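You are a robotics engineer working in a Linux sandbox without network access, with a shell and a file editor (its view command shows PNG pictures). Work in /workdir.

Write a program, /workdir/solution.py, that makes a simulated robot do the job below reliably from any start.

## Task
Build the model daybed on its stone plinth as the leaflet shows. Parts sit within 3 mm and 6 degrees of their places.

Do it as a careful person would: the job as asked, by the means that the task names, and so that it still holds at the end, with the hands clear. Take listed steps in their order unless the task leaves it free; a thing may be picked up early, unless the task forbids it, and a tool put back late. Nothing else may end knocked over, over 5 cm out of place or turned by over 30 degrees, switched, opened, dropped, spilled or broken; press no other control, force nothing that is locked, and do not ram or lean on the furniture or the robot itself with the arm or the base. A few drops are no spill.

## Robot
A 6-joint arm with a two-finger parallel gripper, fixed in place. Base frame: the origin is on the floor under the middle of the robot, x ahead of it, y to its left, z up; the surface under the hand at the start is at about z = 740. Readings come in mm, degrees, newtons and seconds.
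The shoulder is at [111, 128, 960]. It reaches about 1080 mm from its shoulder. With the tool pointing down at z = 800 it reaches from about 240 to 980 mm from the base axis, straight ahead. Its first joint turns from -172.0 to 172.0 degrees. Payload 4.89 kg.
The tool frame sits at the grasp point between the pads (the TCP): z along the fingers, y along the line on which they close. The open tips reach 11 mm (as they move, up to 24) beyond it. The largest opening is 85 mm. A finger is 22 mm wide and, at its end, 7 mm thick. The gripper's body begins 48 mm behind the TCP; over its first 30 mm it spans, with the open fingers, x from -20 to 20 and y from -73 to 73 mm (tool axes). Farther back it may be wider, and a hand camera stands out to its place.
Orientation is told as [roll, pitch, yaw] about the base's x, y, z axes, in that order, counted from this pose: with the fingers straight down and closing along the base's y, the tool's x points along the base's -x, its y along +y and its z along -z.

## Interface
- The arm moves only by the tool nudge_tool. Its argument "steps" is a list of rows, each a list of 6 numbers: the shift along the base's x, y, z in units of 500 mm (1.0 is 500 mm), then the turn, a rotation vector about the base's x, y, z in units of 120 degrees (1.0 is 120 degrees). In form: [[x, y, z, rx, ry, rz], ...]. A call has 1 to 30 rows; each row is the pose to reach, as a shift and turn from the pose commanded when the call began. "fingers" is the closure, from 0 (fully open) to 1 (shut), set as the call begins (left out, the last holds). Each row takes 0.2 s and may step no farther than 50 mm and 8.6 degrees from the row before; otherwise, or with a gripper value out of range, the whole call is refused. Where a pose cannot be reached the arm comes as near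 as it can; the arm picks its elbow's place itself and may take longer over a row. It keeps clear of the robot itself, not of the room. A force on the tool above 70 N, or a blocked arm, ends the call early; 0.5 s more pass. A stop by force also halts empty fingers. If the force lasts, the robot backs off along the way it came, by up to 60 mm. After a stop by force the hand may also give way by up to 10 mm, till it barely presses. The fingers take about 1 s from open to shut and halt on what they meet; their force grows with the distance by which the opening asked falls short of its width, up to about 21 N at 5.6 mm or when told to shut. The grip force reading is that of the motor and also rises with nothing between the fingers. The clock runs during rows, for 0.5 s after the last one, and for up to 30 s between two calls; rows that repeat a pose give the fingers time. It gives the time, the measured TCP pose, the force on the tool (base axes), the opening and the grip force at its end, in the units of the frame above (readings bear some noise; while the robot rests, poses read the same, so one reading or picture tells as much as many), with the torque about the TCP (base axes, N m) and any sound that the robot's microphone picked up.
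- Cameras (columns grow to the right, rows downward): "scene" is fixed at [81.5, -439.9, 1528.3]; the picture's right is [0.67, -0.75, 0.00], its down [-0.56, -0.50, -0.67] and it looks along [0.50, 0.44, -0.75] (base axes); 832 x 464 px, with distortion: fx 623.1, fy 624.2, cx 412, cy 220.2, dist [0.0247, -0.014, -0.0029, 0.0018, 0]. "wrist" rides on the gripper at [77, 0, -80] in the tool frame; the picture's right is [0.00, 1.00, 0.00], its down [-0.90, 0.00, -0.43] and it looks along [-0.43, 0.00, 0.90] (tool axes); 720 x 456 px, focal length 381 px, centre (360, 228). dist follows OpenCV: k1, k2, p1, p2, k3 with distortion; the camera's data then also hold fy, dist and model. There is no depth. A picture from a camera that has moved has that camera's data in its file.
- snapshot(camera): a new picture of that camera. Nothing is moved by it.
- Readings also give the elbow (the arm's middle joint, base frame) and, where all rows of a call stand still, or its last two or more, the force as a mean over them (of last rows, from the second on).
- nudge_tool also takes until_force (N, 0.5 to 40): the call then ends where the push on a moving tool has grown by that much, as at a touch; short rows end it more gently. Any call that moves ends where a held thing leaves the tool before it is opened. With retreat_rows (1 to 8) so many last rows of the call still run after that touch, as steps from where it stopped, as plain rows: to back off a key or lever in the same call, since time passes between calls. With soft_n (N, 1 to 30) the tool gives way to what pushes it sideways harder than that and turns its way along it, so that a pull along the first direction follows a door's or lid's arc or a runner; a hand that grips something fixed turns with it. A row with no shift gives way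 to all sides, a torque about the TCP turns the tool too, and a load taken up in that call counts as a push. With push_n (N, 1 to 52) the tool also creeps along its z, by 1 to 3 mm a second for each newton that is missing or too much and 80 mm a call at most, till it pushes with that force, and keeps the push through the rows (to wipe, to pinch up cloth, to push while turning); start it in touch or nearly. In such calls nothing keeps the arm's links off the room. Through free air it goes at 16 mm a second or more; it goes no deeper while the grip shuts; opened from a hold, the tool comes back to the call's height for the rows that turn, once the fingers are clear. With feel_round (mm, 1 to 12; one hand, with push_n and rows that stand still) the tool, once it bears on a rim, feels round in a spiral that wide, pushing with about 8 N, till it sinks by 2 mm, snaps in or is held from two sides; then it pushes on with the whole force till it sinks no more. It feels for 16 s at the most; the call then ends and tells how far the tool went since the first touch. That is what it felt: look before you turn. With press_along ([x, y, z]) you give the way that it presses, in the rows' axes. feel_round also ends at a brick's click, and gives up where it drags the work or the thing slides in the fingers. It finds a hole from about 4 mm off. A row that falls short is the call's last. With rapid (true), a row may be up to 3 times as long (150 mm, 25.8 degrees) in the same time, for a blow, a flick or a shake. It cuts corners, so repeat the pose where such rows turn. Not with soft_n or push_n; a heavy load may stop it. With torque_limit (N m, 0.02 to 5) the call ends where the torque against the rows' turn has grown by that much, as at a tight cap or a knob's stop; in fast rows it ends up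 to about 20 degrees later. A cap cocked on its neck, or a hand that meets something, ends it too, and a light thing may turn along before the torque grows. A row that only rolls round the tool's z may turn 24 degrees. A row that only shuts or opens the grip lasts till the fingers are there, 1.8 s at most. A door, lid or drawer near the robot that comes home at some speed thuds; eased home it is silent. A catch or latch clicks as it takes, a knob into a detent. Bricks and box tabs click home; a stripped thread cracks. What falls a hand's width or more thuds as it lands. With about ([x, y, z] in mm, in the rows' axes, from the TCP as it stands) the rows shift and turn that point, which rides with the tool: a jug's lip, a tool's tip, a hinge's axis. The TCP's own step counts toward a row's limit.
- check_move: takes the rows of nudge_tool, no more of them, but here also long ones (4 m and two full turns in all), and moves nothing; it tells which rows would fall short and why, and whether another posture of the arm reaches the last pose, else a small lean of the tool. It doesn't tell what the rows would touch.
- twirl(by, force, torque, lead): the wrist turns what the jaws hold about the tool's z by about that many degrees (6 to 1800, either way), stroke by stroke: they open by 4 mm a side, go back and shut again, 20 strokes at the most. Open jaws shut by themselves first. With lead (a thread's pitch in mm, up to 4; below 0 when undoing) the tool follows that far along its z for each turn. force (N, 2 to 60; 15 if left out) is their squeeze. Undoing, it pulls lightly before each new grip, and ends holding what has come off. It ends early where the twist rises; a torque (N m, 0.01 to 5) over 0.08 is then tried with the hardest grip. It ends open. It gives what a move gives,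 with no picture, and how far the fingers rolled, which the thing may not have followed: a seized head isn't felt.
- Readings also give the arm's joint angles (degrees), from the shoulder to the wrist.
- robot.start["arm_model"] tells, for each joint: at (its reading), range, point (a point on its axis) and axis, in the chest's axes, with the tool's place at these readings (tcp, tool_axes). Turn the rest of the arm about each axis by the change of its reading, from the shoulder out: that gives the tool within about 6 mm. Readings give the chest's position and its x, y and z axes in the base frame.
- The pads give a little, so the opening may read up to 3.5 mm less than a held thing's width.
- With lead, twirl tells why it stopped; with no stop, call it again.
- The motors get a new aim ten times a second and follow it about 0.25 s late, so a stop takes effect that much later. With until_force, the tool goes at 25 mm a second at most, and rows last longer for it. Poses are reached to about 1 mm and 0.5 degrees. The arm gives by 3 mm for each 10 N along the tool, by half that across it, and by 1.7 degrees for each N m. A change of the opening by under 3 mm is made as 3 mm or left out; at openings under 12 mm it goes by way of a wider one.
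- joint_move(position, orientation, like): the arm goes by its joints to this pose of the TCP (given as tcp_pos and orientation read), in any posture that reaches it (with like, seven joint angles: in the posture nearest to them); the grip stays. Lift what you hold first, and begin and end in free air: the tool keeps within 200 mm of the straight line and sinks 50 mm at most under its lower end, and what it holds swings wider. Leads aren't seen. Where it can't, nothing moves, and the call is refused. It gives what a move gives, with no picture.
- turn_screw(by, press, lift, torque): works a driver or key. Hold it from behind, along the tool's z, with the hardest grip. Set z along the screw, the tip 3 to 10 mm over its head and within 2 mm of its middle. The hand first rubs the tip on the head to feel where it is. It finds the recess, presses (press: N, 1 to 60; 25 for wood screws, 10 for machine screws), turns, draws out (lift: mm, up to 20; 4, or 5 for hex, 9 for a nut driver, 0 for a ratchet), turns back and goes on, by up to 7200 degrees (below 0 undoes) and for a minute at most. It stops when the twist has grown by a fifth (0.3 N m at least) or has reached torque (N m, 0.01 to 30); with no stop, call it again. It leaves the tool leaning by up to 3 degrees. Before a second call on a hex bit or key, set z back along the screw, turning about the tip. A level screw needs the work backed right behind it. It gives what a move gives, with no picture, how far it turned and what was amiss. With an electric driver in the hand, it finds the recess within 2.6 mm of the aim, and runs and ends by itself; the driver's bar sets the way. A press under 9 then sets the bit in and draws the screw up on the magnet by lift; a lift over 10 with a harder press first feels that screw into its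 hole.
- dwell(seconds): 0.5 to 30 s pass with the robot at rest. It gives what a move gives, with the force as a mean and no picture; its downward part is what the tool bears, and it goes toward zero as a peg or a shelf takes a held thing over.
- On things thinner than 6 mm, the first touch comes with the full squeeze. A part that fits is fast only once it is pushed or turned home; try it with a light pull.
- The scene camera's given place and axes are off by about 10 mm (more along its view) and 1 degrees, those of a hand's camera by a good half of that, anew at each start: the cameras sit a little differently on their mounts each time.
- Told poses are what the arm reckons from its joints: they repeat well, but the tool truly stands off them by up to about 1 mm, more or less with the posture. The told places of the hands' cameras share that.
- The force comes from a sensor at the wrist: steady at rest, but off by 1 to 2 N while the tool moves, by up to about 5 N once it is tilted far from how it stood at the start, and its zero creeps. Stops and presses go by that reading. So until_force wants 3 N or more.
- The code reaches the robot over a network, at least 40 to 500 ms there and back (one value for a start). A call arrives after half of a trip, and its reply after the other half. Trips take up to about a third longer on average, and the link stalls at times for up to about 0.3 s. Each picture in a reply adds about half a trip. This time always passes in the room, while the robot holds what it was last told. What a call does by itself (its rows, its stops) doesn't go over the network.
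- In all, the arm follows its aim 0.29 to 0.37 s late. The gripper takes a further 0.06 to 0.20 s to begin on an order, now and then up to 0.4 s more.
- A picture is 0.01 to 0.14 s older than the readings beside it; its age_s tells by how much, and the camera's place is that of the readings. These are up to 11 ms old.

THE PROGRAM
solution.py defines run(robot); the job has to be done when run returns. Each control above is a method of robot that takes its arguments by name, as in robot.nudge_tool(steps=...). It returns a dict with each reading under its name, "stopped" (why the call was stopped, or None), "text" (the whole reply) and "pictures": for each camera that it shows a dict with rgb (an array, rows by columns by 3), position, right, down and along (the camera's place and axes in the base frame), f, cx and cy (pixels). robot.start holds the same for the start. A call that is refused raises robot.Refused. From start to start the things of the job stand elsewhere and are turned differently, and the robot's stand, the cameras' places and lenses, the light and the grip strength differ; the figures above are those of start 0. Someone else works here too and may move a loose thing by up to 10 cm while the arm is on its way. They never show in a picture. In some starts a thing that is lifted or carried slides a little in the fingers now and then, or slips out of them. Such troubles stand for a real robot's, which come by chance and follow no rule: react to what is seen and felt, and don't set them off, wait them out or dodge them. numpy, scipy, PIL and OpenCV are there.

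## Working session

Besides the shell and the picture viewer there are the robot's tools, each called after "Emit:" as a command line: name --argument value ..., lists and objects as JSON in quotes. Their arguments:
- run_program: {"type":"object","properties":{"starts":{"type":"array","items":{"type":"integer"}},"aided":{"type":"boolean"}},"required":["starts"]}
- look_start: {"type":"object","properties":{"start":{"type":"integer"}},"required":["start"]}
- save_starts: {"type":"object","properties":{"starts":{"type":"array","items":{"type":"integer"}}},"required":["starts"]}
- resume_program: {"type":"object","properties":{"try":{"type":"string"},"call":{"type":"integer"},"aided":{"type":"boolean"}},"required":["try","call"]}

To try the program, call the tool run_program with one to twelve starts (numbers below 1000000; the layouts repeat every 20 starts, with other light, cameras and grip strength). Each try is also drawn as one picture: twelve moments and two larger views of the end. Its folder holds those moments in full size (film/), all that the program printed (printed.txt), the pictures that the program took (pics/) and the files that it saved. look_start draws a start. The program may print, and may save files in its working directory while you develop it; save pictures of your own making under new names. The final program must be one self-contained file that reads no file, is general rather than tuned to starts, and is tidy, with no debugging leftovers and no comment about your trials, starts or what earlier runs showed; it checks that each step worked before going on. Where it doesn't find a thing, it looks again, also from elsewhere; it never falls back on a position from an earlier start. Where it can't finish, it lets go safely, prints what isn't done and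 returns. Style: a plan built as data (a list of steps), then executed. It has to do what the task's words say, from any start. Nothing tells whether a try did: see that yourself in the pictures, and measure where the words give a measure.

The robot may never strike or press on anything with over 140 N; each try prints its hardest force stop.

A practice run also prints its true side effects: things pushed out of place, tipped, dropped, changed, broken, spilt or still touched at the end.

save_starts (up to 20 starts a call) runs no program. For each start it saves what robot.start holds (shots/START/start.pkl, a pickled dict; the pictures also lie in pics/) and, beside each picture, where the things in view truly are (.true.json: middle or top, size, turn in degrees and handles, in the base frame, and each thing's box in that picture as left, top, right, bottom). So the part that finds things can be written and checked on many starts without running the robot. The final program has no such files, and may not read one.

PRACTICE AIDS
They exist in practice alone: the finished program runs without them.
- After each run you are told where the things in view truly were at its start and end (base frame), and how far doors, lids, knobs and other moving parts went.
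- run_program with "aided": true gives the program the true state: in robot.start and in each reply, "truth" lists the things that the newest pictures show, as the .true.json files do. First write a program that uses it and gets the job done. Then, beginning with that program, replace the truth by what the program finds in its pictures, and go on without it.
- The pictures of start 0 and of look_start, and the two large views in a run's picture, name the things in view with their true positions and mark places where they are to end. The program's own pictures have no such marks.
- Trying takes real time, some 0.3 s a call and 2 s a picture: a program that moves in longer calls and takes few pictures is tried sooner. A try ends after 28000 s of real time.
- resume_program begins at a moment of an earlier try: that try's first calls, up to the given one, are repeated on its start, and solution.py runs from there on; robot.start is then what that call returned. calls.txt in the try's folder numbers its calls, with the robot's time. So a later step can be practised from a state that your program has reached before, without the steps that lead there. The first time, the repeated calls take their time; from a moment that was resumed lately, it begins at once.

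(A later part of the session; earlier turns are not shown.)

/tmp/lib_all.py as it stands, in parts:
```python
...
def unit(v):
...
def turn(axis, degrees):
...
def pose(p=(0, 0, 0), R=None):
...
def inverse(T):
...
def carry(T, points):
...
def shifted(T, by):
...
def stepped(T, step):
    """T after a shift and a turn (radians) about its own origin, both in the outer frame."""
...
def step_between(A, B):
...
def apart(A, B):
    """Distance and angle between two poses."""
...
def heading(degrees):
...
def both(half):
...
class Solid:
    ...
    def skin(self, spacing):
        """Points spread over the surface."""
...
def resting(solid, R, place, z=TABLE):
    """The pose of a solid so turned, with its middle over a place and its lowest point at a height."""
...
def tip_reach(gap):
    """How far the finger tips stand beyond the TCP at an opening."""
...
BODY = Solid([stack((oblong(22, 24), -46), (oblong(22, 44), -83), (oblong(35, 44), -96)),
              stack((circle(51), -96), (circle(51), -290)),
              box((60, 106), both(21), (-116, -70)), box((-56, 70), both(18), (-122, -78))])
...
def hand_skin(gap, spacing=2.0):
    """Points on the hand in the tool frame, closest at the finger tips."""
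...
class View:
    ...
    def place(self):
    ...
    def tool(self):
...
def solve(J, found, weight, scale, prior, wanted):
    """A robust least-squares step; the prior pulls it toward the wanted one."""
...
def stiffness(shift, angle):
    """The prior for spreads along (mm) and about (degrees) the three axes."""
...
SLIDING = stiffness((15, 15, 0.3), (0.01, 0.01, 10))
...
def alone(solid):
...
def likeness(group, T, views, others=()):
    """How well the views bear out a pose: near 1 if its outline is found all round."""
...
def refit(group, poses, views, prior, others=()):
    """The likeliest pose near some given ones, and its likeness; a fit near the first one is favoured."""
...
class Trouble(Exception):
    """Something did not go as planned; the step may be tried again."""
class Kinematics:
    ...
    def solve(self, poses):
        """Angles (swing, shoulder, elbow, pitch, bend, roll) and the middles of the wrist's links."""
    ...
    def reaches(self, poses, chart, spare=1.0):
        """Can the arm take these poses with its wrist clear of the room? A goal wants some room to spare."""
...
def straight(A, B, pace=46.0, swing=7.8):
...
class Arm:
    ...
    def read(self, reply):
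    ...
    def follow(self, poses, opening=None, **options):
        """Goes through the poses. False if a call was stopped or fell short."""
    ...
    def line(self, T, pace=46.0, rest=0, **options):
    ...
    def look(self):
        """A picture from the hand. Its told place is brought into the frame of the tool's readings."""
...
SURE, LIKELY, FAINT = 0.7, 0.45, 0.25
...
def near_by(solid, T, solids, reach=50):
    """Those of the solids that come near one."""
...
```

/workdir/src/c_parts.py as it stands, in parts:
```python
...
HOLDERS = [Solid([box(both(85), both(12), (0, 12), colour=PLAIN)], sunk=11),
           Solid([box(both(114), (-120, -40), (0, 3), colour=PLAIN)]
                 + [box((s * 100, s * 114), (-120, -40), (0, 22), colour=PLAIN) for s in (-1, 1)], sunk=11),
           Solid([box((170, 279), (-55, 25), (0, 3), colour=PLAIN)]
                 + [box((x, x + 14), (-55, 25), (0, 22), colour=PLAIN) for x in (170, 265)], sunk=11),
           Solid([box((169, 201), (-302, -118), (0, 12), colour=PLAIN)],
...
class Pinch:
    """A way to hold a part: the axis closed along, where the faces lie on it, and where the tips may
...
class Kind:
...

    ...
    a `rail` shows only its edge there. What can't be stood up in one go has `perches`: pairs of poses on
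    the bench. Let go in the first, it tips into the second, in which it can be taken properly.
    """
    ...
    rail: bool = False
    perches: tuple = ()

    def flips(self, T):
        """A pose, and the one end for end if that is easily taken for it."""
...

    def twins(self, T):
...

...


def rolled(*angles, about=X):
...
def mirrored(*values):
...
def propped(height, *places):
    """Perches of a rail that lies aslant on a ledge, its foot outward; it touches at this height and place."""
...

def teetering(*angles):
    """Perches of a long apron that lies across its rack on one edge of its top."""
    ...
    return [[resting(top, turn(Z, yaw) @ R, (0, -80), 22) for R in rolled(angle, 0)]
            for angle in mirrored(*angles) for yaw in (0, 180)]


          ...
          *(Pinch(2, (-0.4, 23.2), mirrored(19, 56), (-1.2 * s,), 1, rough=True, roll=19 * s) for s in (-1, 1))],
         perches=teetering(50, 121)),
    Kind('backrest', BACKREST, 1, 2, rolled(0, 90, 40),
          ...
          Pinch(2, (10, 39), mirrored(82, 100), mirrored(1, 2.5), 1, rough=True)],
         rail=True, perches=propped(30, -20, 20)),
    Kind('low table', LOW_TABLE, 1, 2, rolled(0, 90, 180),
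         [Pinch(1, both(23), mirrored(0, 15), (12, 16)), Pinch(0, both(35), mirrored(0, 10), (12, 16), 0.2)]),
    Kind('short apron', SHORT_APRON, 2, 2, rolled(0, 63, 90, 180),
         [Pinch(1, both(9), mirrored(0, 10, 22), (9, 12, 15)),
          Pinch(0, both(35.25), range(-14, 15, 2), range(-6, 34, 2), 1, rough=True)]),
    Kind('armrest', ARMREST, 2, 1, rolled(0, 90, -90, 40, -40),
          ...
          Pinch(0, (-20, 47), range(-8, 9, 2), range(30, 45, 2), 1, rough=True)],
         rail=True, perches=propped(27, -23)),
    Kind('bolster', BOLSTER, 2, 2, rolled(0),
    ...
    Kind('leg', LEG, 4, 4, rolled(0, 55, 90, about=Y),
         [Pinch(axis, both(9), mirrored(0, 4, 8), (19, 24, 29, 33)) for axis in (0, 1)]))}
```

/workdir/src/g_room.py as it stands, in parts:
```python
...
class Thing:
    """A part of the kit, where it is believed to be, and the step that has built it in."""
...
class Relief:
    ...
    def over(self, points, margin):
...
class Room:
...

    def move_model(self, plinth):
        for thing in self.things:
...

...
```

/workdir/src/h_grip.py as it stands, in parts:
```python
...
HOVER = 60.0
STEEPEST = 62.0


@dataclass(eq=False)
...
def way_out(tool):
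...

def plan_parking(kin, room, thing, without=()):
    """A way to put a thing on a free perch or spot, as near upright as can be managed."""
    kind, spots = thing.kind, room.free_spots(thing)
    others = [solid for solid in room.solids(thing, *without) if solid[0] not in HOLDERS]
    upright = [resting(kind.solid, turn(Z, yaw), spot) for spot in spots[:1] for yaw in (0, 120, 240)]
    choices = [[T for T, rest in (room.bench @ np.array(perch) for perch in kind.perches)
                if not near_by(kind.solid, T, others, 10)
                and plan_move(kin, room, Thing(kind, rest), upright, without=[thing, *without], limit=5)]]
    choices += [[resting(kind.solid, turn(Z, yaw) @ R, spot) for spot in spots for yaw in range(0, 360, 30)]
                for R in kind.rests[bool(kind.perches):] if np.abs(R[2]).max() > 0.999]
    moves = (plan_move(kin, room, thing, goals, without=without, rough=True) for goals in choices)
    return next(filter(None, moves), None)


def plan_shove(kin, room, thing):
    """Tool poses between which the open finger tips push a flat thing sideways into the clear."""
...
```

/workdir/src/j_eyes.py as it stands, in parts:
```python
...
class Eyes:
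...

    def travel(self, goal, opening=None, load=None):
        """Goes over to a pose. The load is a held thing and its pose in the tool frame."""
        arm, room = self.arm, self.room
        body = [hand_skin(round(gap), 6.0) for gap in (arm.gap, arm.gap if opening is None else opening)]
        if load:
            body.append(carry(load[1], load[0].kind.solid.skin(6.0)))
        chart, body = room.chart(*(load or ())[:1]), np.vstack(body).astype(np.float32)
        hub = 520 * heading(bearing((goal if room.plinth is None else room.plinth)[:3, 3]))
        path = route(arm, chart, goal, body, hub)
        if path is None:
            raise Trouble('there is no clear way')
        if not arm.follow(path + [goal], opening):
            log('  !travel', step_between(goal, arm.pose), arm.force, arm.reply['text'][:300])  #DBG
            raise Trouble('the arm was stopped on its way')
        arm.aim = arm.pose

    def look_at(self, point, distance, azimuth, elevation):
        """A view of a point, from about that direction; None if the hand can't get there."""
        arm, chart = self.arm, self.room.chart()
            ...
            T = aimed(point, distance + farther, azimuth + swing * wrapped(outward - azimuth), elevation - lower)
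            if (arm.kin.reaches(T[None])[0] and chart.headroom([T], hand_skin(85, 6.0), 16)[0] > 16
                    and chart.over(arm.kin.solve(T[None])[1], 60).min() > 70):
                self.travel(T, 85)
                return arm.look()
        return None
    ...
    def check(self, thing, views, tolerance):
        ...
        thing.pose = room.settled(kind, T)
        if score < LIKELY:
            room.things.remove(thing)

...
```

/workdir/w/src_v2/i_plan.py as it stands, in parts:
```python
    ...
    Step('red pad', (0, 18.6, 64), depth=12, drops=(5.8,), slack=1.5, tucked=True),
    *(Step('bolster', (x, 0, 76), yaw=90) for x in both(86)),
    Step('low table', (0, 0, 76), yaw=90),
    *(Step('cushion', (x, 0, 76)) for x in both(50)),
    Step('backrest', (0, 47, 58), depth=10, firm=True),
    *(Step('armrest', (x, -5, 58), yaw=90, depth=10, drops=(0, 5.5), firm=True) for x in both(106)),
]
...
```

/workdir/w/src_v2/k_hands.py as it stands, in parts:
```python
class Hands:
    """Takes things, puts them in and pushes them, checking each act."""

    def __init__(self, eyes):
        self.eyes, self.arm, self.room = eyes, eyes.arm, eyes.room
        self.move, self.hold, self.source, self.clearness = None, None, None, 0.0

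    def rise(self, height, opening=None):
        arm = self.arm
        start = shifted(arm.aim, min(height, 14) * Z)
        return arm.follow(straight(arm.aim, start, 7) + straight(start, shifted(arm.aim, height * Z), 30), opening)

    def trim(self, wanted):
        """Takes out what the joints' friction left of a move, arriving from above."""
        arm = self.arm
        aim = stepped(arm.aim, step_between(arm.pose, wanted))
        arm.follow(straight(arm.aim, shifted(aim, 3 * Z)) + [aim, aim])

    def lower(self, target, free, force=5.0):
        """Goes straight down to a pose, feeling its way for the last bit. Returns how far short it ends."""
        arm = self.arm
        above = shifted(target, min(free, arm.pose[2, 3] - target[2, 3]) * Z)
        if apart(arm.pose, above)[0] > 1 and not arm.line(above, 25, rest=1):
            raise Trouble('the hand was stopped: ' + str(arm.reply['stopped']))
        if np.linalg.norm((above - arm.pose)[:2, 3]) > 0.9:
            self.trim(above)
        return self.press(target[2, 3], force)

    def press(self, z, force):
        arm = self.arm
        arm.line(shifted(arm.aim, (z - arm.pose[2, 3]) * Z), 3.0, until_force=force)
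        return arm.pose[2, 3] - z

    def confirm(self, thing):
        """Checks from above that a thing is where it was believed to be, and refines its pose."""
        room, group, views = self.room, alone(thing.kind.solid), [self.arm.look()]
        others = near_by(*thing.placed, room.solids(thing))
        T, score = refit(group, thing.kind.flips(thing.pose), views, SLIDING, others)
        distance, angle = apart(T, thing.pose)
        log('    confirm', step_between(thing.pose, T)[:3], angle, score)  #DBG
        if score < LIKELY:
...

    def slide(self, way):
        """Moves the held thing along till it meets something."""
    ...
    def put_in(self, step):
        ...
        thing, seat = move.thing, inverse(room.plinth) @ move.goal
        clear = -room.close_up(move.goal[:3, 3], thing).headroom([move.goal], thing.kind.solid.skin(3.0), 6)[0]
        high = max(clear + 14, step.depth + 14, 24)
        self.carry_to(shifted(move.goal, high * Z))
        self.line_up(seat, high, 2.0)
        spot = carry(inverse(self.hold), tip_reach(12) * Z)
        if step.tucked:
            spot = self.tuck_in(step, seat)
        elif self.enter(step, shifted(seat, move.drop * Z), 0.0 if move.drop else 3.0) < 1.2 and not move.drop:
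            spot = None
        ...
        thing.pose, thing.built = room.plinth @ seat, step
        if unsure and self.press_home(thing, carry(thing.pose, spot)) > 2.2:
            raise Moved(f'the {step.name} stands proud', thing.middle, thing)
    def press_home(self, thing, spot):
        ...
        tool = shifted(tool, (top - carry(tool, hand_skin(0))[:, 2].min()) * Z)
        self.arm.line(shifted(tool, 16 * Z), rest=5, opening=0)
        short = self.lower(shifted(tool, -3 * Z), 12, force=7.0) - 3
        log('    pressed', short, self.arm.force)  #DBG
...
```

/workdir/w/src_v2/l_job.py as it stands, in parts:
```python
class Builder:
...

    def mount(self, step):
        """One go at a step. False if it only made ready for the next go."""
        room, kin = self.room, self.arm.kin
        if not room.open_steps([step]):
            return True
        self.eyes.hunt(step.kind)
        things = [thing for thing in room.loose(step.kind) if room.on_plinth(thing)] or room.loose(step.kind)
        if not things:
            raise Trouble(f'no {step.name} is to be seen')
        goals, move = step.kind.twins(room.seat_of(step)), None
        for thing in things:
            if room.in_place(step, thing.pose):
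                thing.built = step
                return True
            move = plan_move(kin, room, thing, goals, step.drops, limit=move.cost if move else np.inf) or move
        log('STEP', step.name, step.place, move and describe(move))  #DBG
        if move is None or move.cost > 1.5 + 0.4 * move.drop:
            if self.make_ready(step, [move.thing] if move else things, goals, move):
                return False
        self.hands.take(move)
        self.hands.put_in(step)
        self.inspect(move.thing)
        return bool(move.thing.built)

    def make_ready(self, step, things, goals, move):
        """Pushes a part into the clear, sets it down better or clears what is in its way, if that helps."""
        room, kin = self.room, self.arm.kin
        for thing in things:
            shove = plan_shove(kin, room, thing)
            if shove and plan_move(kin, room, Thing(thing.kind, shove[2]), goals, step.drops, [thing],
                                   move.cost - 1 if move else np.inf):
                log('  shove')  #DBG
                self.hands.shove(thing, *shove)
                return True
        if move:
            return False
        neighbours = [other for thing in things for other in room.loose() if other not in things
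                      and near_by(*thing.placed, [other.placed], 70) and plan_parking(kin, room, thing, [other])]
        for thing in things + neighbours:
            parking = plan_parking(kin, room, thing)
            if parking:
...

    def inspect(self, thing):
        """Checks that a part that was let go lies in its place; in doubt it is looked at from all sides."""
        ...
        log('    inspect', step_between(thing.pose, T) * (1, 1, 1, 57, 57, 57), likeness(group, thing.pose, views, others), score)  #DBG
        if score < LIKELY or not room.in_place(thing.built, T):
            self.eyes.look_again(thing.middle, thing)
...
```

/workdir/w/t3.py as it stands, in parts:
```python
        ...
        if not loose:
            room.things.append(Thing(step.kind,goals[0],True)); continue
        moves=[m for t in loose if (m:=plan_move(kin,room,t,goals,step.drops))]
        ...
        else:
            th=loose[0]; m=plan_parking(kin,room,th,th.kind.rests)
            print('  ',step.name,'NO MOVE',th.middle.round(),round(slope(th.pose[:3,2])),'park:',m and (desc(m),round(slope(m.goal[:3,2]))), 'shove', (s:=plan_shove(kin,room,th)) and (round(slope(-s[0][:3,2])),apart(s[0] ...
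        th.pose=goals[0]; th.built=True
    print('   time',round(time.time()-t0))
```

```bash
cd /workdir && cat > /tmp/e3.py <<'E'
exec(open('/workdir/w/sub.py').read())
f='c_parts.py'
sub(f,'''         perches=teetering(50, 121)),''','''         perches=teetering(50), parks=rolled(71, 121)),''')
sub(f,'''         rail=True, perches=propped(30, -20, 20)),''','''         rail=True, perches=propped(30, -20, 20), parks=rolled(90)),''')
sub(f,'''         rail=True, perches=propped(27, -23)),''','''         rail=True, perches=propped(27, -23), parks=rolled(90, -90)),''')
sub(f,'''    perches: tuple = ()
''','''    perches: list = ()
    parks: list = (np.eye(3),)
''')
sub(f,'''Pinch(0, both(35), mirrored(0, 10), (12, 16), 0.2)]),''','''Pinch(0, both(35), mirrored(0, 10), (12, 16), 0.2)],
         parks=rolled(0, 90)),''')
sub(f,'''range(-6, 34, 2), 1, rough=True)]),''','''range(-6, 34, 2), 1, rough=True)],
         parks=rolled(0, 90)),''')
sub(f,'''(19, 24, 29, 33)) for axis in (0, 1)]))}''','''(19, 24, 29, 33)) for axis in (0, 1)],
         parks=rolled(0, 90, about=Y)))}''')
sub(f,'''    the bench. Let go in the first, it tips into the second, in which it can be taken properly.''','''    the bench. Let go in the first, it tips into the second, in which it can be taken properly. `parks`
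    are the ways to leave it on the bare table, the best first.''')
sub(f,'''def teetering(*angles):''','''def teetering(roll):''')
sub(f,'''for angle in mirrored(*angles) for yaw''','''for angle in both(roll) for yaw''')
s=open('/workdir/src/h_grip.py').read()
a=s.index('def plan_parking'); b=s.index('def plan_shove')
s=s[:a]+'''def plan_parking(kin, room, thing, without=()):
    """A way to put a thing on a perch from which it can be built in, or else on a free spot."""
    kind, spots = thing.kind, room.free_spots(thing)
    step = thing.built or next(step for step in room.open_steps(PLAN) if step.kind is kind)
    seats, gone = kind.twins(room.seat_of(step)), [thing, *without, *filter(room.on_plinth, room.loose())]
    others = [solid for solid in room.solids(thing, *without) if solid[0] not in HOLDERS]
    choices = [[T for T, rest in (room.bench @ np.array(perch) for perch in kind.perches)
                if not near_by(kind.solid, T, others, 10) and plan_move(kin, room, Thing(kind, rest), seats, step.drops, gone)]]
    choices += [[resting(kind.solid, turn(Z, yaw) @ R, spot) for spot in spots for yaw in range(0, 360, 30)]
                for R in kind.parks]
    drops = (0, 5, 10) if kind.perches else (0,)
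    return next(filter(None, (plan_move(kin, room, thing, goals, drops, without, rough=True) for goals in choices)), None)


'''+s[b:]
open('/workdir/src/h_grip.py','w').write(s)

f='j_eyes.py'
sub(f,'''    def travel(self, goal, opening=None, load=None):
        """Goes over to a pose. The load is a held thing and its pose in the tool frame."""
''','''    def travel(self, goal, opening=None, load=None):
        """Goes over to a pose. The load is a held thing and its pose in the tool frame."""
        if not self.try_travel(goal, opening, load):
            raise Trouble('there is no clear way')

    def try_travel(self, goal, opening, load=None):
''')
sub(f,'''        if path is None:
            raise Trouble('there is no clear way')
''','''        if path is None:
            return False
''')
sub(f,'''        arm.aim = arm.pose

''','''        arm.aim = arm.pose
        return True

''')
sub(f,'''            if (arm.kin.reaches(T[None])[0] and chart.headroom([T], hand_skin(85, 6.0), 16)[0] > 16
                    and chart.over(arm.kin.solve(T[None])[1], 60).min() > 70):
                self.travel(T, 85)
''','''            if (arm.kin.reaches(T[None], chart)[0] and chart.headroom([T], hand_skin(85, 6.0), 16)[0] > 16
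                    and self.try_travel(T, 85)):
''')

f='i_plan.py'
sub(f,'''    *(Step('bolster', (x, 0, 76), yaw=90) for x in both(86)),
    Step('low table', (0, 0, 76), yaw=90),
    *(Step('cushion', (x, 0, 76)) for x in both(50)),
    Step('backrest', (0, 47, 58), depth=10, firm=True),
    *(Step('armrest', (x, -5, 58), yaw=90, depth=10, drops=(0, 5.5), firm=True) for x in both(106)),''',
'''    *(Step('bolster', (x, 0, 76), yaw=90, slack=9) for x in both(86)),
    Step('low table', (0, 0, 76), yaw=90, slack=9),
    *(Step('cushion', (x, 0, 76), slack=9) for x in both(50)),
    Step('backrest', (0, 47, 58), depth=10, firm=True, slack=6),
    *(Step('armrest', (x, -5, 58), yaw=90, depth=10, drops=(0, 5.5), firm=True, slack=3) for x in both(106)),''')

s=open('/workdir/src/k_hands.py').read()
s='''class Hands:
    """Takes things, puts them in and pushes them, checking each act."""

    def __init__(self, eyes):
        self.eyes, self.arm, self.room = eyes, eyes.arm, eyes.room
        self.move, self.hold, self.source, self.clearness = None, None, None, 0.0

    def rise(self, height, opening=None, way=Z):
        arm = self.arm
        start = shifted(arm.aim, min(height, 14) * way)
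        return arm.follow(straight(arm.aim, start, 7) + straight(start, shifted(arm.aim, height * way), 30), opening)

    def trim(self, wanted):
        """Takes out what the joints' friction left of a move, arriving from above."""
        arm = self.arm
        aim = stepped(arm.aim, step_between(arm.pose, wanted))
        arm.follow(straight(arm.aim, shifted(aim, 3 * Z)) + [aim, aim])

    def lower(self, target, free, force=5.0):
        """Goes down to a pose, feeling its way for the last bit. Returns how far short it ends."""
        arm, way = self.arm, way_out(target)
        above = shifted(target, min(free, (arm.pose - target)[:3, 3] @ way) * way)
        if apart(arm.pose, above)[0] > 1 and not arm.line(above, 25, rest=1):
            raise Moved('the hand was stopped on its way down', target[:3, 3])
        if np.linalg.norm(np.cross((above - arm.pose)[:3, 3], way)) > 0.9:
            self.trim(above)
        return self.press(target, force)

    def press(self, target, force):
        """Goes on down as far as a pose, or till it bears. Returns how far short that is, with the arm's give."""
        arm, way = self.arm, way_out(target)
        before = arm.force
        arm.line(shifted(arm.aim, (target - arm.pose)[:3, 3] @ way * way), 3.0, until_force=force)
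        return (arm.pose - target)[:3, 3] @ way + GIVE * max((arm.force - before) @ way - 1.5, 0)

    def confirm(self, thing):
        """Checks from above that a thing is where it was believed to be, and refines its pose."""
        room, kind, views = self.room, thing.kind, [self.arm.look()]
        others = near_by(*thing.placed, room.solids(thing))
        T, score = refit(alone(kind.solid), [thing.pose] if kind.rail else kind.flips(thing.pose), views, SLIDING, others)
        distance, angle = apart(T, thing.pose)
        log('    confirm', step_between(thing.pose, T)[:3], angle, score)  #DBG
        if score < room.least_likeness(thing):
            raise Moved(f'the {kind.name} is not where it was', thing.middle)
        thing.pose = T
        if distance > 3 or angle > 5:
            raise Trouble(f'the {kind.name} lies a little differently')

    def take(self, move):
        arm, thing, grip = self.arm, move.thing, move.grip
        way = way_out(thing.pose @ grip.tool)
        self.eyes.travel(shifted(thing.pose @ grip.tool, HOVER * way), move.take_gap)
        self.confirm(thing)
        target = thing.pose @ grip.tool
        tips = (carry(target, hand_skin(move.take_gap)) @ way).min()
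        short = self.lower(target, (carry(thing.pose, thing.kind.solid.corners) @ way).max() - tips + 5)
        if short > 3:
            self.rise(HOVER, way=way)
            raise Moved(f'the fingers met something over the {thing.kind.name}', thing.middle)
        if arm.reply['stopped']:
            arm.line(shifted(arm.aim, 1.5 * way))
        arm.follow([arm.aim] * 2, 0)
        error = step_between(np.eye(4), inverse(arm.pose) @ target)
        log('    took', 'short', short, 'error', error[:3], 'gap', arm.gap, 'force', arm.force)  #DBG
        self.move, self.source, thing.built = move, arm.pose, None
        self.hold = stepped(np.eye(4), error * (1, 0, 1, 0, 1, 0)) @ inverse(grip.tool)
        self.check_hold()
        self.rise(HOVER)
        self.check_hold()
        self.clearness = 0.6
        self.clearness = self.sight_held(arm.look(), 0.0)

    def check_hold(self):
        arm, move = self.arm, self.move
        if abs(arm.gap + 0.5 - move.grip.width) > 3:
            thing, self.move = move.thing, None
            thing.pose = arm.pose @ self.hold
            point = thing.middle
            log('  !lost', thing.kind.name, point, 'goal', move.goal[:3, 3], 'gap', arm.gap)  #DBG
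            if np.linalg.norm((thing.pose - move.goal)[:2, 3]) < 15:
                thing.pose = move.goal
            else:
                self.room.things.remove(thing)
            if apart(arm.pose, self.source)[0] < 5:
                arm.follow([arm.aim] * 2, move.take_gap)
            self.rise(HOVER, move.take_gap, way_out(arm.pose))
            raise Moved(f'the {thing.kind.name} is not in the fingers', point)

    def sight_held(self, view, doubt=0.06):
        """Measures how the held thing sits between the pads.

        It may sink and tip there at any time. As the background can mislead, a change has to fit the
        better the greater it is, and any other shift is only believed if it fits better by the `doubt`.
        """
        thing, grip, kind = self.move.thing, self.move.grip, self.move.thing.kind
        thing.pose = view.tool @ self.hold
        if kind.doubt == np.inf:
            return 0.0
        closing, doubt = view.tool[:3, 1], doubt + kind.doubt
        level = unit(np.cross(closing, -Z))
        tips = pose(carry(view.tool, tip_reach(grip.width) * Z), np.array([level, closing, np.cross(level, closing)]).T)
        group = [(kind.solid, inverse(tips) @ thing.pose)]
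        others = near_by(BODY, view.tool, self.room.solids(thing), 60)
        axes = np.kron(np.eye(2), tips[:3, :3])
        sinking, shifting = (axes @ stiffness(*spread) @ axes.T for spread in (
            ((0.03, 0.03, 2), (0.02, 3, 0.02)), ((1.5, 0.5, 1.5), (0.4, 3, 0.4))))
        before = likeness(group, tips, [view], others)
        T, score = refit(group, [tips], [view], sinking, others)
        if score < self.clearness - 0.15:
            starts = [tips @ pose(sunk * Z, turn(Y, tipped)) for sunk in (0, 3, 7) for tipped in (0, -6, 6, -15, 15)]
            T, score = refit(group, starts, [view], sinking, others)
        other, other_score = refit(group, [T], [view], shifting, others)
        if other_score > score + doubt:
            T, score = other, other_score
        log('    held', step_between(np.eye(4), inverse(tips) @ T) * (1, 1, 1, 57, 57, 57), before, score, other_score)  #DBG
        distance, angle = apart(tips, T)
        if kind.rail and grip.width < 10:
            T = pose(tips[:3, 3], T[:3, :3]) if angle > 3 else tips
        if score > max(before + doubt / 4 + 0.015 * max(distance + angle - 2, 0), LIKELY):
            self.hold = inverse(view.tool) @ T @ group[0][1]
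        thing.pose = view.tool @ self.hold
        return max(score, before)

    def carry_to(self, goal):
        """Brings the held thing to a pose."""
        try:
            self.eyes.travel(goal @ inverse(self.hold), load=(self.move.thing, self.hold))
        finally:
            self.check_hold()

    def let_go(self, opening, height=HOVER):
        arm, thing = self.arm, self.move.thing
        thing.pose, self.move = arm.pose @ self.hold, None
        arm.follow([arm.aim] * 2, opening)
        self.rise(height, way=way_out(arm.pose))

    def set_down(self, goal, opening):
        """Stands the held thing on what is under this pose."""
        way = way_out(goal @ inverse(self.hold))
        self.carry_to(shifted(goal, HOVER * way))
        self.sight_held(self.arm.look())
        short = self.lower(shifted(goal @ inverse(self.hold), -2 * way), 20, force=4.0) - 2
        log('    set down', short, self.arm.force)  #DBG
        self.let_go(opening)

    def line_up(self, seat, height, tolerance):
        """Brings the held thing to a height over its seat, by what the camera shows of both."""
        arm, thing = self.arm, self.move.thing
        corners = thing.kind.solid.corners
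        for _ in range(4):
            view = arm.look()
            thing.pose = view.tool @ self.hold
            if not thing.kind.rail:
                self.sight_held(view)
            if not self.eyes.sight_model([view], thing):
                raise Moved('the plinth is not where it was', None)
            wanted = shifted(self.room.plinth @ seat, height * Z)
            miss = (carry(wanted, corners) - carry(arm.pose @ self.hold, corners))[corners[:, 2] < 18]
            log('    miss', np.abs(miss).max(0))  #DBG
            if np.linalg.norm(miss[:, :2], axis=1).max() < tolerance:
                break
            if apart(wanted @ inverse(self.hold), self.move.goal @ self.move.grip.tool)[1] > 20:
                raise Trouble(f'the {thing.kind.name} has turned too far in the fingers')
            self.trim(wanted @ inverse(self.hold))
            self.check_hold()

    def approach(self, step, seat):
        """Brings the held thing over its seat. A rail is first looked at beside the model, against the table."""
        room, thing = self.room, self.move.thing
        goal = room.plinth @ seat
        clear = -room.close_up(goal[:3, 3], thing).headroom([goal], thing.kind.solid.skin(3.0), 6)[0]
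        high = max(clear + 14, step.depth + 14, 24)
        if thing.kind.rail:
            self.carry_to(shifted(goal, high * Z + 35 * np.sign(seat[:3, 3] @ seat[:3, 1]) * goal[:3, 1]))
            self.sight_held(self.arm.look())
        self.carry_to(shifted(goal, high * Z))
        self.line_up(seat, high, 2.0)

    def try_seat(self, step, seat, beyond, nudge):
        """One go at lowering the held thing to a pose, or a little beyond it. Returns how far short it ends."""
        arm, room = self.arm, self.room
        low = max(step.depth + 4 + 3 * step.kind.rail - (seat[2, 3] - step.place[2]), 4)
        above = shifted(room.plinth @ seat, low * Z) @ inverse(self.hold)
        arm.line(above, 4.0, rest=1, until_force=6)
        self.check_hold()
        if arm.pose[2, 3] > above[2, 3] + 2:
            log('    in: blocked', arm.pose[2, 3] - above[2, 3])  #DBG
            return low + arm.pose[2, 3] - above[2, 3]
        self.line_up(seat, low, 0.6 if step.depth else 1.0)
        if nudge.any():
            arm.line(shifted(arm.aim, nudge))
        short = self.press(shifted(room.plinth @ seat @ inverse(self.hold), -beyond * Z), 9.0 if step.firm else 4.0) - beyond
        log('    in', 'short', short, 'force', arm.force, 'at', step_between(room.plinth @ seat, arm.pose @ self.hold) * (1, 1, 1, 57, 57, 57))  #DBG
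        self.check_hold()
        return short

    def enter(self, step, seat, beyond):
        """Lowers the held thing to a pose in the plinth's frame, feeling for the way in if it must."""
        for attempt in range(6 if step.depth else 2):
            short = self.try_seat(step, seat, beyond, (attempt > 1) * heading(90 * attempt))
            if short < step.slack:
                return short
            self.rise(max(step.depth + 8 - self.move.drop - short, 8))
            if not step.kind.rail:
                self.sight_held(self.arm.look())
            elif attempt % 2:
                self.approach(step, shifted(seat, -self.move.drop * Z))
        raise Moved(f'the {step.name} does not go in', self.move.goal[:3, 3])

'''+s[s.index('    def slide(self, way):'):]
open('/workdir/src/k_hands.py','w').write(s)
f='k_hands.py'
sub(f,'''        clear = -room.close_up(move.goal[:3, 3], thing).headroom([move.goal], thing.kind.solid.skin(3.0), 6)[0]
        high = max(clear + 14, step.depth + 14, 24)
        self.carry_to(shifted(move.goal, high * Z))
        self.line_up(seat, high, 2.0)
        spot = carry(inverse(self.hold), tip_reach(12) * Z)
''','''        self.approach(step, seat)
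        spot = np.zeros(3) if step.kind.rail else carry(inverse(self.hold), tip_reach(12) * Z)
''')
sub(f,'''< 1.2 and not move.drop:''','''< 1.5 and not step.kind.rail:''')
sub(f,'''        self.arm.line(shifted(tool, 16 * Z), rest=5, opening=0)
''','''        self.arm.line(shifted(tool, 20 * Z), rest=5, opening=0)
''')
sub(f,'''carry(thing.pose, spot)) > 2.2:''','''carry(thing.pose, spot)) > 3:''')
sub('h_grip.py','''STEEPEST = 62.0
''','''STEEPEST = 62.0
GIVE = 0.3
''')
sub('g_room.py','''    def move_model(self''','''    def least_likeness(self, thing):
        """Less will do on the model, where a part is seen against its own colour."""
        return FAINT if self.on_plinth(thing) else LIKELY

    def move_model(self''')
sub('j_eyes.py','''        if score < LIKELY:
            room.things.remove(thing)''','''        if score < room.least_likeness(thing):
            room.things.remove(thing)''')

s=open('/workdir/src/l_job.py').read()
a=s.index('    def mount(self'); b=s.index('    def inspect(self')
s=s[:a]+'''    def mount(self, step):
        """One go at a step. False if it only made ready for the next go."""
        room, kin = self.room, self.arm.kin
        if not room.open_steps([step]):
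            return True
        self.eyes.hunt(step.kind)
        goals, move = step.kind.twins(room.seat_of(step)), None
        inside = [thing for thing in room.loose() if near_by(step.kind.solid, goals[0], [thing.placed], 1)]
        for thing in inside:
            if thing.kind is step.kind and room.in_place(step, thing.pose):
                thing.built = step
                return True
        if len(inside) > sum(thing.kind is step.kind for thing in inside[:1]) and self.park(inside):
            return False
        things = room.loose(step.kind)
        things = [thing for thing in things if thing in inside] or list(filter(room.on_plinth, things)) or things
        if not things:
            raise Trouble(f'no {step.name} is to be seen')
        for thing in things:
            move = plan_move(kin, room, thing, goals, step.drops, limit=move.cost if move else np.inf) or move
        log('STEP', step.name, step.place, move and describe(move))  #DBG
        if (move is None or move.cost > 1.5 + 0.4 * move.drop) and self.shove_clear(step, things, goals, move):
            return False
        if move is None:
            if not self.park(self.hindrances(step, things, goals)):
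                raise Moved(f'there is no way to take the {step.name}', things[0].middle)
            return False
        self.hands.take(move)
        self.hands.put_in(step)
        self.inspect(move.thing)
        return bool(move.thing.built)

    def shove_clear(self, step, things, goals, move):
        """Pushes a part into the clear, if it can then be taken much better."""
        room, kin = self.room, self.arm.kin
        for thing in [move.thing] if move else things:
            shove = plan_shove(kin, room, thing)
            if shove and plan_move(kin, room, Thing(thing.kind, shove[2]), goals, step.drops, [thing],
                                   move.cost - 1 if move else np.inf):
                log('  shove')  #DBG
                self.hands.shove(thing, *shove)
                return True
        return False

    def hindrances(self, step, things, goals):
        """What might be put aside so that a step can be done: its own parts, or others that are in the way."""
        room, kin, later = self.room, self.arm.kin, PLAN[PLAN.index(step) + 1:]
        ideal = [Thing(step.kind, resting(step.kind.solid, turn(Z, yaw), spot))
                 for spot in room.free_spots(things[0], 1) for yaw in (0, 120)]
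        if any(plan_move(kin, room, thing, goals, step.drops, things) for thing in ideal):
            yield from things
        places = [thing.placed for thing in things] + [(step.kind.solid, goals[0])]
        others = [other for other in room.things if other not in things and other.built in (None, *later)
                  and near_by(*other.placed, places, 70)]
        yield from (other for other in others for thing in things
                    if plan_move(kin, room, thing, goals, step.drops, [other]))
        yield from (other for other in others for thing in things if plan_parking(kin, room, thing, [other])
                    and not plan_parking(kin, room, thing))
        yield from sorted(others, key=lambda other: -later.index(other.built) if other.built else -len(later))

    def park(self, things):
        """Puts aside the first of some things that can be taken. False if there is none."""
        for thing in things:
            parking = plan_parking(self.arm.kin, self.room, thing)
            if parking:
                log('  park', thing.kind.name, describe(parking))  #DBG
                self.hands.take(parking)
                self.hands.set_down(shifted(parking.goal, parking.drop * Z), parking.leave_gap)
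                self.eyes.look_again(thing.middle)
                return True
        return False

'''+s[b:]
open('/workdir/src/l_job.py','w').write(s)
sub('l_job.py','''        if score < LIKELY or not room.in_place(thing.built, T):''','''        if score < (FAINT if thing.kind.rail else LIKELY) or not room.in_place(thing.built, T):''')
E
python3 /tmp/e3.py; python3 w/t11.py 0 16 18; sed -i 's/m=plan_parking(kin,room,th,th.kind.rests)/m=plan_parking(kin,room,th)/; s/th.built=True/th.built=step/; s/goals\[0\],True/goals[0],step/' w/t3.py; python3 w/t3.py 2.9 1 2 4 5 6 7 8 9 11 13 18
```

```text
backrest 720 1408 2.8
armrest 1440 1496 3.7
long apron 772 600 2.7
== 0
  long apron 71: 2.9 w24 tip[19, -5, 10] tilt 0/21 gaps 42/36 drop 0 at [  0. -95.  18.] slope 50 1.2s
  long apron 180:  1.9s
  backrest 90: 2.2 w35 tip[0, -2, 28] tilt 0/30 gaps 53/47 drop 0 at [307. -35.  10.] slope 60 -> 3.1 w8 tip[45, 0, 24] tilt 40/0 gaps 26/20 drop 0.0 1.4s
  armrest 90: 2.4 w26 tip[33, -2, 23] tilt 0/30 gaps 44/38 drop 0 at [304. -38.  12.] slope 60 -> 6.5 w8 tip[33, 0, 30] tilt 40/0 gaps 26/20 drop 5.5 1.3s
  armrest -90: 2.4 w26 tip[33, 2, 23] tilt 0/30 gaps 44/38 drop 0 at [304.   8.  12.] slope 60 -> 6.4 w8 tip[33, 0, 30] tilt 40/0 gaps 26/20 drop 5.5 1.0s
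== 16
  long apron 71: 3.0 w24 tip[-19, -5, 10] tilt 0/21 gaps 42/36 drop 0 at [  0. -95.  18.] slope 50 0.6s
  long apron 180:  0.9s
  backrest 90: 2.0 w35 tip[0, -2, 28] tilt 0/30 gaps 53/47 drop 0 at [307. -35.  10.] slope 60 -> 3.1 w8 tip[45, 0, 29] tilt 40/0 gaps 26/20 drop 0.0 0.7s
  armrest 90: 2.4 w26 tip[33, -2, 23] tilt 0/30 gaps 44/38 drop 0 at [-139.  -57.   12.] slope 60 -> 6.4 w8 tip[33, 0, 30] tilt 40/0 gaps 26/20 drop 5.5 1.0s
  armrest -90: 2.4 w26 tip[33, 2, 23] tilt 0/30 gaps 44/38 drop 0 at [304.   8.  12.] slope 60 -> 6.4 w8 tip[33, 0, 30] tilt 40/0 gaps 26/20 drop 5.5 1.3s
== 18
  long apron 71: 2.9 w24 tip[-19, -5, 10] tilt 0/21 gaps 42/36 drop 0 at [ -0. -95.  18.] slope 50 1.2s
  long apron 180:  2.7s
  backrest 90: 2.0 w35 tip[0, -2, 28] tilt 0/30 gaps 53/47 drop 0 at [ 142. -100.   10.] slope 60 -> 3.1 w8 tip[45, 0, 29] tilt 40/0 gaps 26/20 drop 0.0 2.4s
  armrest 90: 2.5 w26 tip[33, -2, 23] tilt 0/30 gaps 44/38 drop 0 at [-139.  -57.   12.] slope 60 -> 6.4 w8 tip[33, 0, 30] tilt 40/0 gaps 26/20 drop 5.5 2.4s
  armrest -90: 2.2 w26 tip[33, 2, 23] tilt 0/30 gaps 44/38 drop 0 at [-139. -103.   12.] slope 60 -> 6.7 w8 tip[33, 0, 30] tilt 40/0 gaps 26/20 drop 5.5 2.6s
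== 1
   short apron NO MOVE [1035. -145.  751.] 0 park: ('3.7 w70 tip[0, -10, 16] tilt 20/20 gaps 85/82 drop 0', 0) shove None
   red pad NO MOVE [745. 594. 746.] 0 park: ('5.6 w37 tip[-70, 0, 8] tilt 30/30 gaps 55/49 drop 0', 0) shove (25, np.float64(48.0))
   time 26
== 2
   red pad 5.1 w37 tip[-50, 0, 8] tilt 0/0 gaps 55/49 drop 5.8
   time 3
== 4
   leg 4.3 w18 tip[-8, 0, 19] tilt 35/30 gaps 30/30 drop 0.0
   short apron NO MOVE [ 778. -248.  749.] 90 park: ('1.5 w70 tip[0, -6, 0] tilt 0/0 gaps 85/82 drop 0', 90) shove None
   red pad 5.6 w37 tip[70, 0, 8] tilt 0/0 gaps 49/49 drop 5.8
   time 4
== 5
   short apron NO MOVE [ 931. -387.  751.] 0 park: ('2.7 w70 tip[0, -4, 18] tilt 10/10 gaps 85/82 drop 0', 0) shove None
   time 3
== 6
   leg 3.9 w18 tip[-8, 0, 19] tilt 42/30 gaps 36/30 drop 0.0
   short apron NO MOVE [952. -97. 753.] 177 park: ('7.4 w70 tip[0, 4, 10] tilt 27/60 gaps 85/82 drop 0', 90) shove None
   red pad NO MOVE [645. 541. 746.] 0 park: None shove (25, np.float64(48.0))
   time 5
== 7
   short apron NO MOVE [ 468. -914.  751.] 0 park: ('3.7 w70 tip[0, -10, 16] tilt 20/20 gaps 85/82 drop 0', 0) shove None
   short apron NO MOVE [ 433. -749.  754.] 53 park: ('5.1 w70 tip[0, 6, 18] tilt 13/40 gaps 85/82 drop 0', 0) shove None
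   red pad NO MOVE [ 833. -209.  746.] 0 park: ('3.5 w37 tip[-70, 0, 6] tilt 20/20 gaps 55/49 drop 0', 0) shove (25, np.float64(48.0))
   time 8
== 8
   short apron NO MOVE [758.  10. 751.] 180 park: ('7.1 w70 tip[0, 4, 10] tilt 30/60 gaps 85/82 drop 0', 90) shove None
   red pad 5.7 w37 tip[70, 0, 8] tilt 0/0 gaps 49/49 drop 5.8
   time 5
== 9
   short apron NO MOVE [ 952. -249.  748.] 63 park: ('5.1 w70 tip[0, 6, 18] tilt 33/30 gaps 85/82 drop 0', 0) shove None
   red pad NO MOVE [723. 444. 746.] 0 park: None shove (25, np.float64(48.0))
   time 3
== 11
   short apron 5.3 w18 tip[-22, 0, 12] tilt 30/30 gaps 36/30 drop 0.0
   time 2
== 13
   leg NO MOVE [ 466. -715.  749.] 90 park: ('5.4 w18 tip[-4, 0, 24] tilt 40/50 gaps 36/30 drop 0', 0) shove None
   red pad 3.0 w37 tip[30, 0, 8] tilt 0/0 gaps 55/49 drop 5.8
   time 5
== 18
   leg 3.8 w18 tip[0, 8, 24] tilt 45/0 gaps 36/30 drop 0.0
   red pad NO MOVE [ 801. -178.  746.] 0 park: None shove (25, np.float64(48.0))
   time 6
```

```bash
cd /workdir && ls src w runs | head -120 && wc -l src/*.py && cat build.sh && cat w/dbg.py
```

```text
runs:
002_start1
003_start0
004_start0
005_start0
006_start0
007_start0
008_start0
009_start0
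009_start1
009_start4
009_start7
010_start0
010_start15
011_start0
011_start12
012_start0
012_start3
013_start0
013_start10
013_start14
013_start16

src:
a_head.py
b_solid.py
c_parts.py
d_vision.py
e_arm.py
f_find.py
g_room.py
h_grip.py
i_plan.py
j_eyes.py
k_hands.py
l_job.py

w:
a.png
all.txt
b.png
base.py
c.png
cal0.py
d.png
dbg.py
det.py
dev.py
e1.py
e2.py
e3.py
exp_head.py
frameT.pkl
geo.py
lg.sh
m0.png
m1.png
m2.png
m3.png
m4.png
mont.py
pl.py
rv.py
src_v1
src_v2
sub.py
t.py
t1.py
t10.py
t11.py
t2.py
t3.py
t4.py
t5.py
t6.py
t7.py
t8.py
t9.py
    92 src/a_head.py
   138 src/b_solid.py
   197 src/c_parts.py
   314 src/d_vision.py
   143 src/e_arm.py
   257 src/f_find.py
   153 src/g_room.py
   173 src/h_grip.py
    52 src/i_plan.py
   207 src/j_eyes.py
   272 src/k_hands.py
   144 src/l_job.py
  2142 total
#!/bin/sh
# build.sh [extra files appended]
cd /workdir; cat src/*.py "$@" > solution.py; python3 -c "import ast;ast.parse(open('solution.py').read())"


import pickle, time  #DBG
np.set_printoptions(precision=2, suppress=True, linewidth=200)
_LOG = open('log.txt', 'w')
_T = [0.0, 0]
def _fmt(a):
    if isinstance(a, (float, np.floating)): return '%.2f' % a
    if isinstance(a, tuple): return '(' + ' '.join(map(_fmt, a)) + ')'
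    return str(a)
def log(*a):
    _LOG.write('%6.1f #%03d ' % tuple(_T) + ' '.join(map(_fmt, a)) + '\n'); _LOG.flush()
def describe(m):
    a, b = m.thing.pose @ m.grip.tool, m.goal @ m.grip.tool
    tip = m.grip.tool[:3, 3] + tip_reach(m.grip.width) * m.grip.tool[:3, 2]
    return f"from {m.thing.middle.round()} cost {m.cost:.1f} w{m.grip.width:.0f} tip{tip.round().astype(int).tolist()} tilt {slope(-a[:3,2]):.0f}/{slope(-b[:3,2]):.0f} gaps {m.take_gap}/{m.leave_gap} drop {m.drop}"
_read, _look, _print = Arm.read, Arm.look, print
_STATE = open('state.pkl', 'wb')
_B = []
def _r(self, reply):
    _T[0] = reply['t']; _read(self, reply)
    if reply.get('stopped') and 'grown' not in reply['stopped'] and 'touch' not in reply['stopped']: log('  !stopped', reply['stopped'][:150])
    if reply.get('sound') : log('  !sound', reply['sound'])
def _l(self):
    v = _look(self); _T[1] += 1
    b = _B[0]; room = b.room
    pickle.dump(dict(n=_T[1], t=_T[0], told=v.told, gap=v.gap, seat=self.camera.seat, tint=self.camera.tint, pose=self.pose, plinth=room.plinth, bench=room.bench,
                     things=[(t.kind.name, t.pose, PLAN.index(t.built) if t.built else None) for t in room.things],
                     held=b.hands.move and (b.hands.move.thing.kind.name, b.hands.hold, b.hands.move.grip.width, b.hands.move.goal)), _STATE); _STATE.flush()
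    return v
Arm.read, Arm.look = _r, _l
def print(*a):
    log('PRINT', *a); _print(*a)
def run(robot):
    _B.append(Builder(robot)); _B[0].build(); log('END cpu', time.process_time())
```

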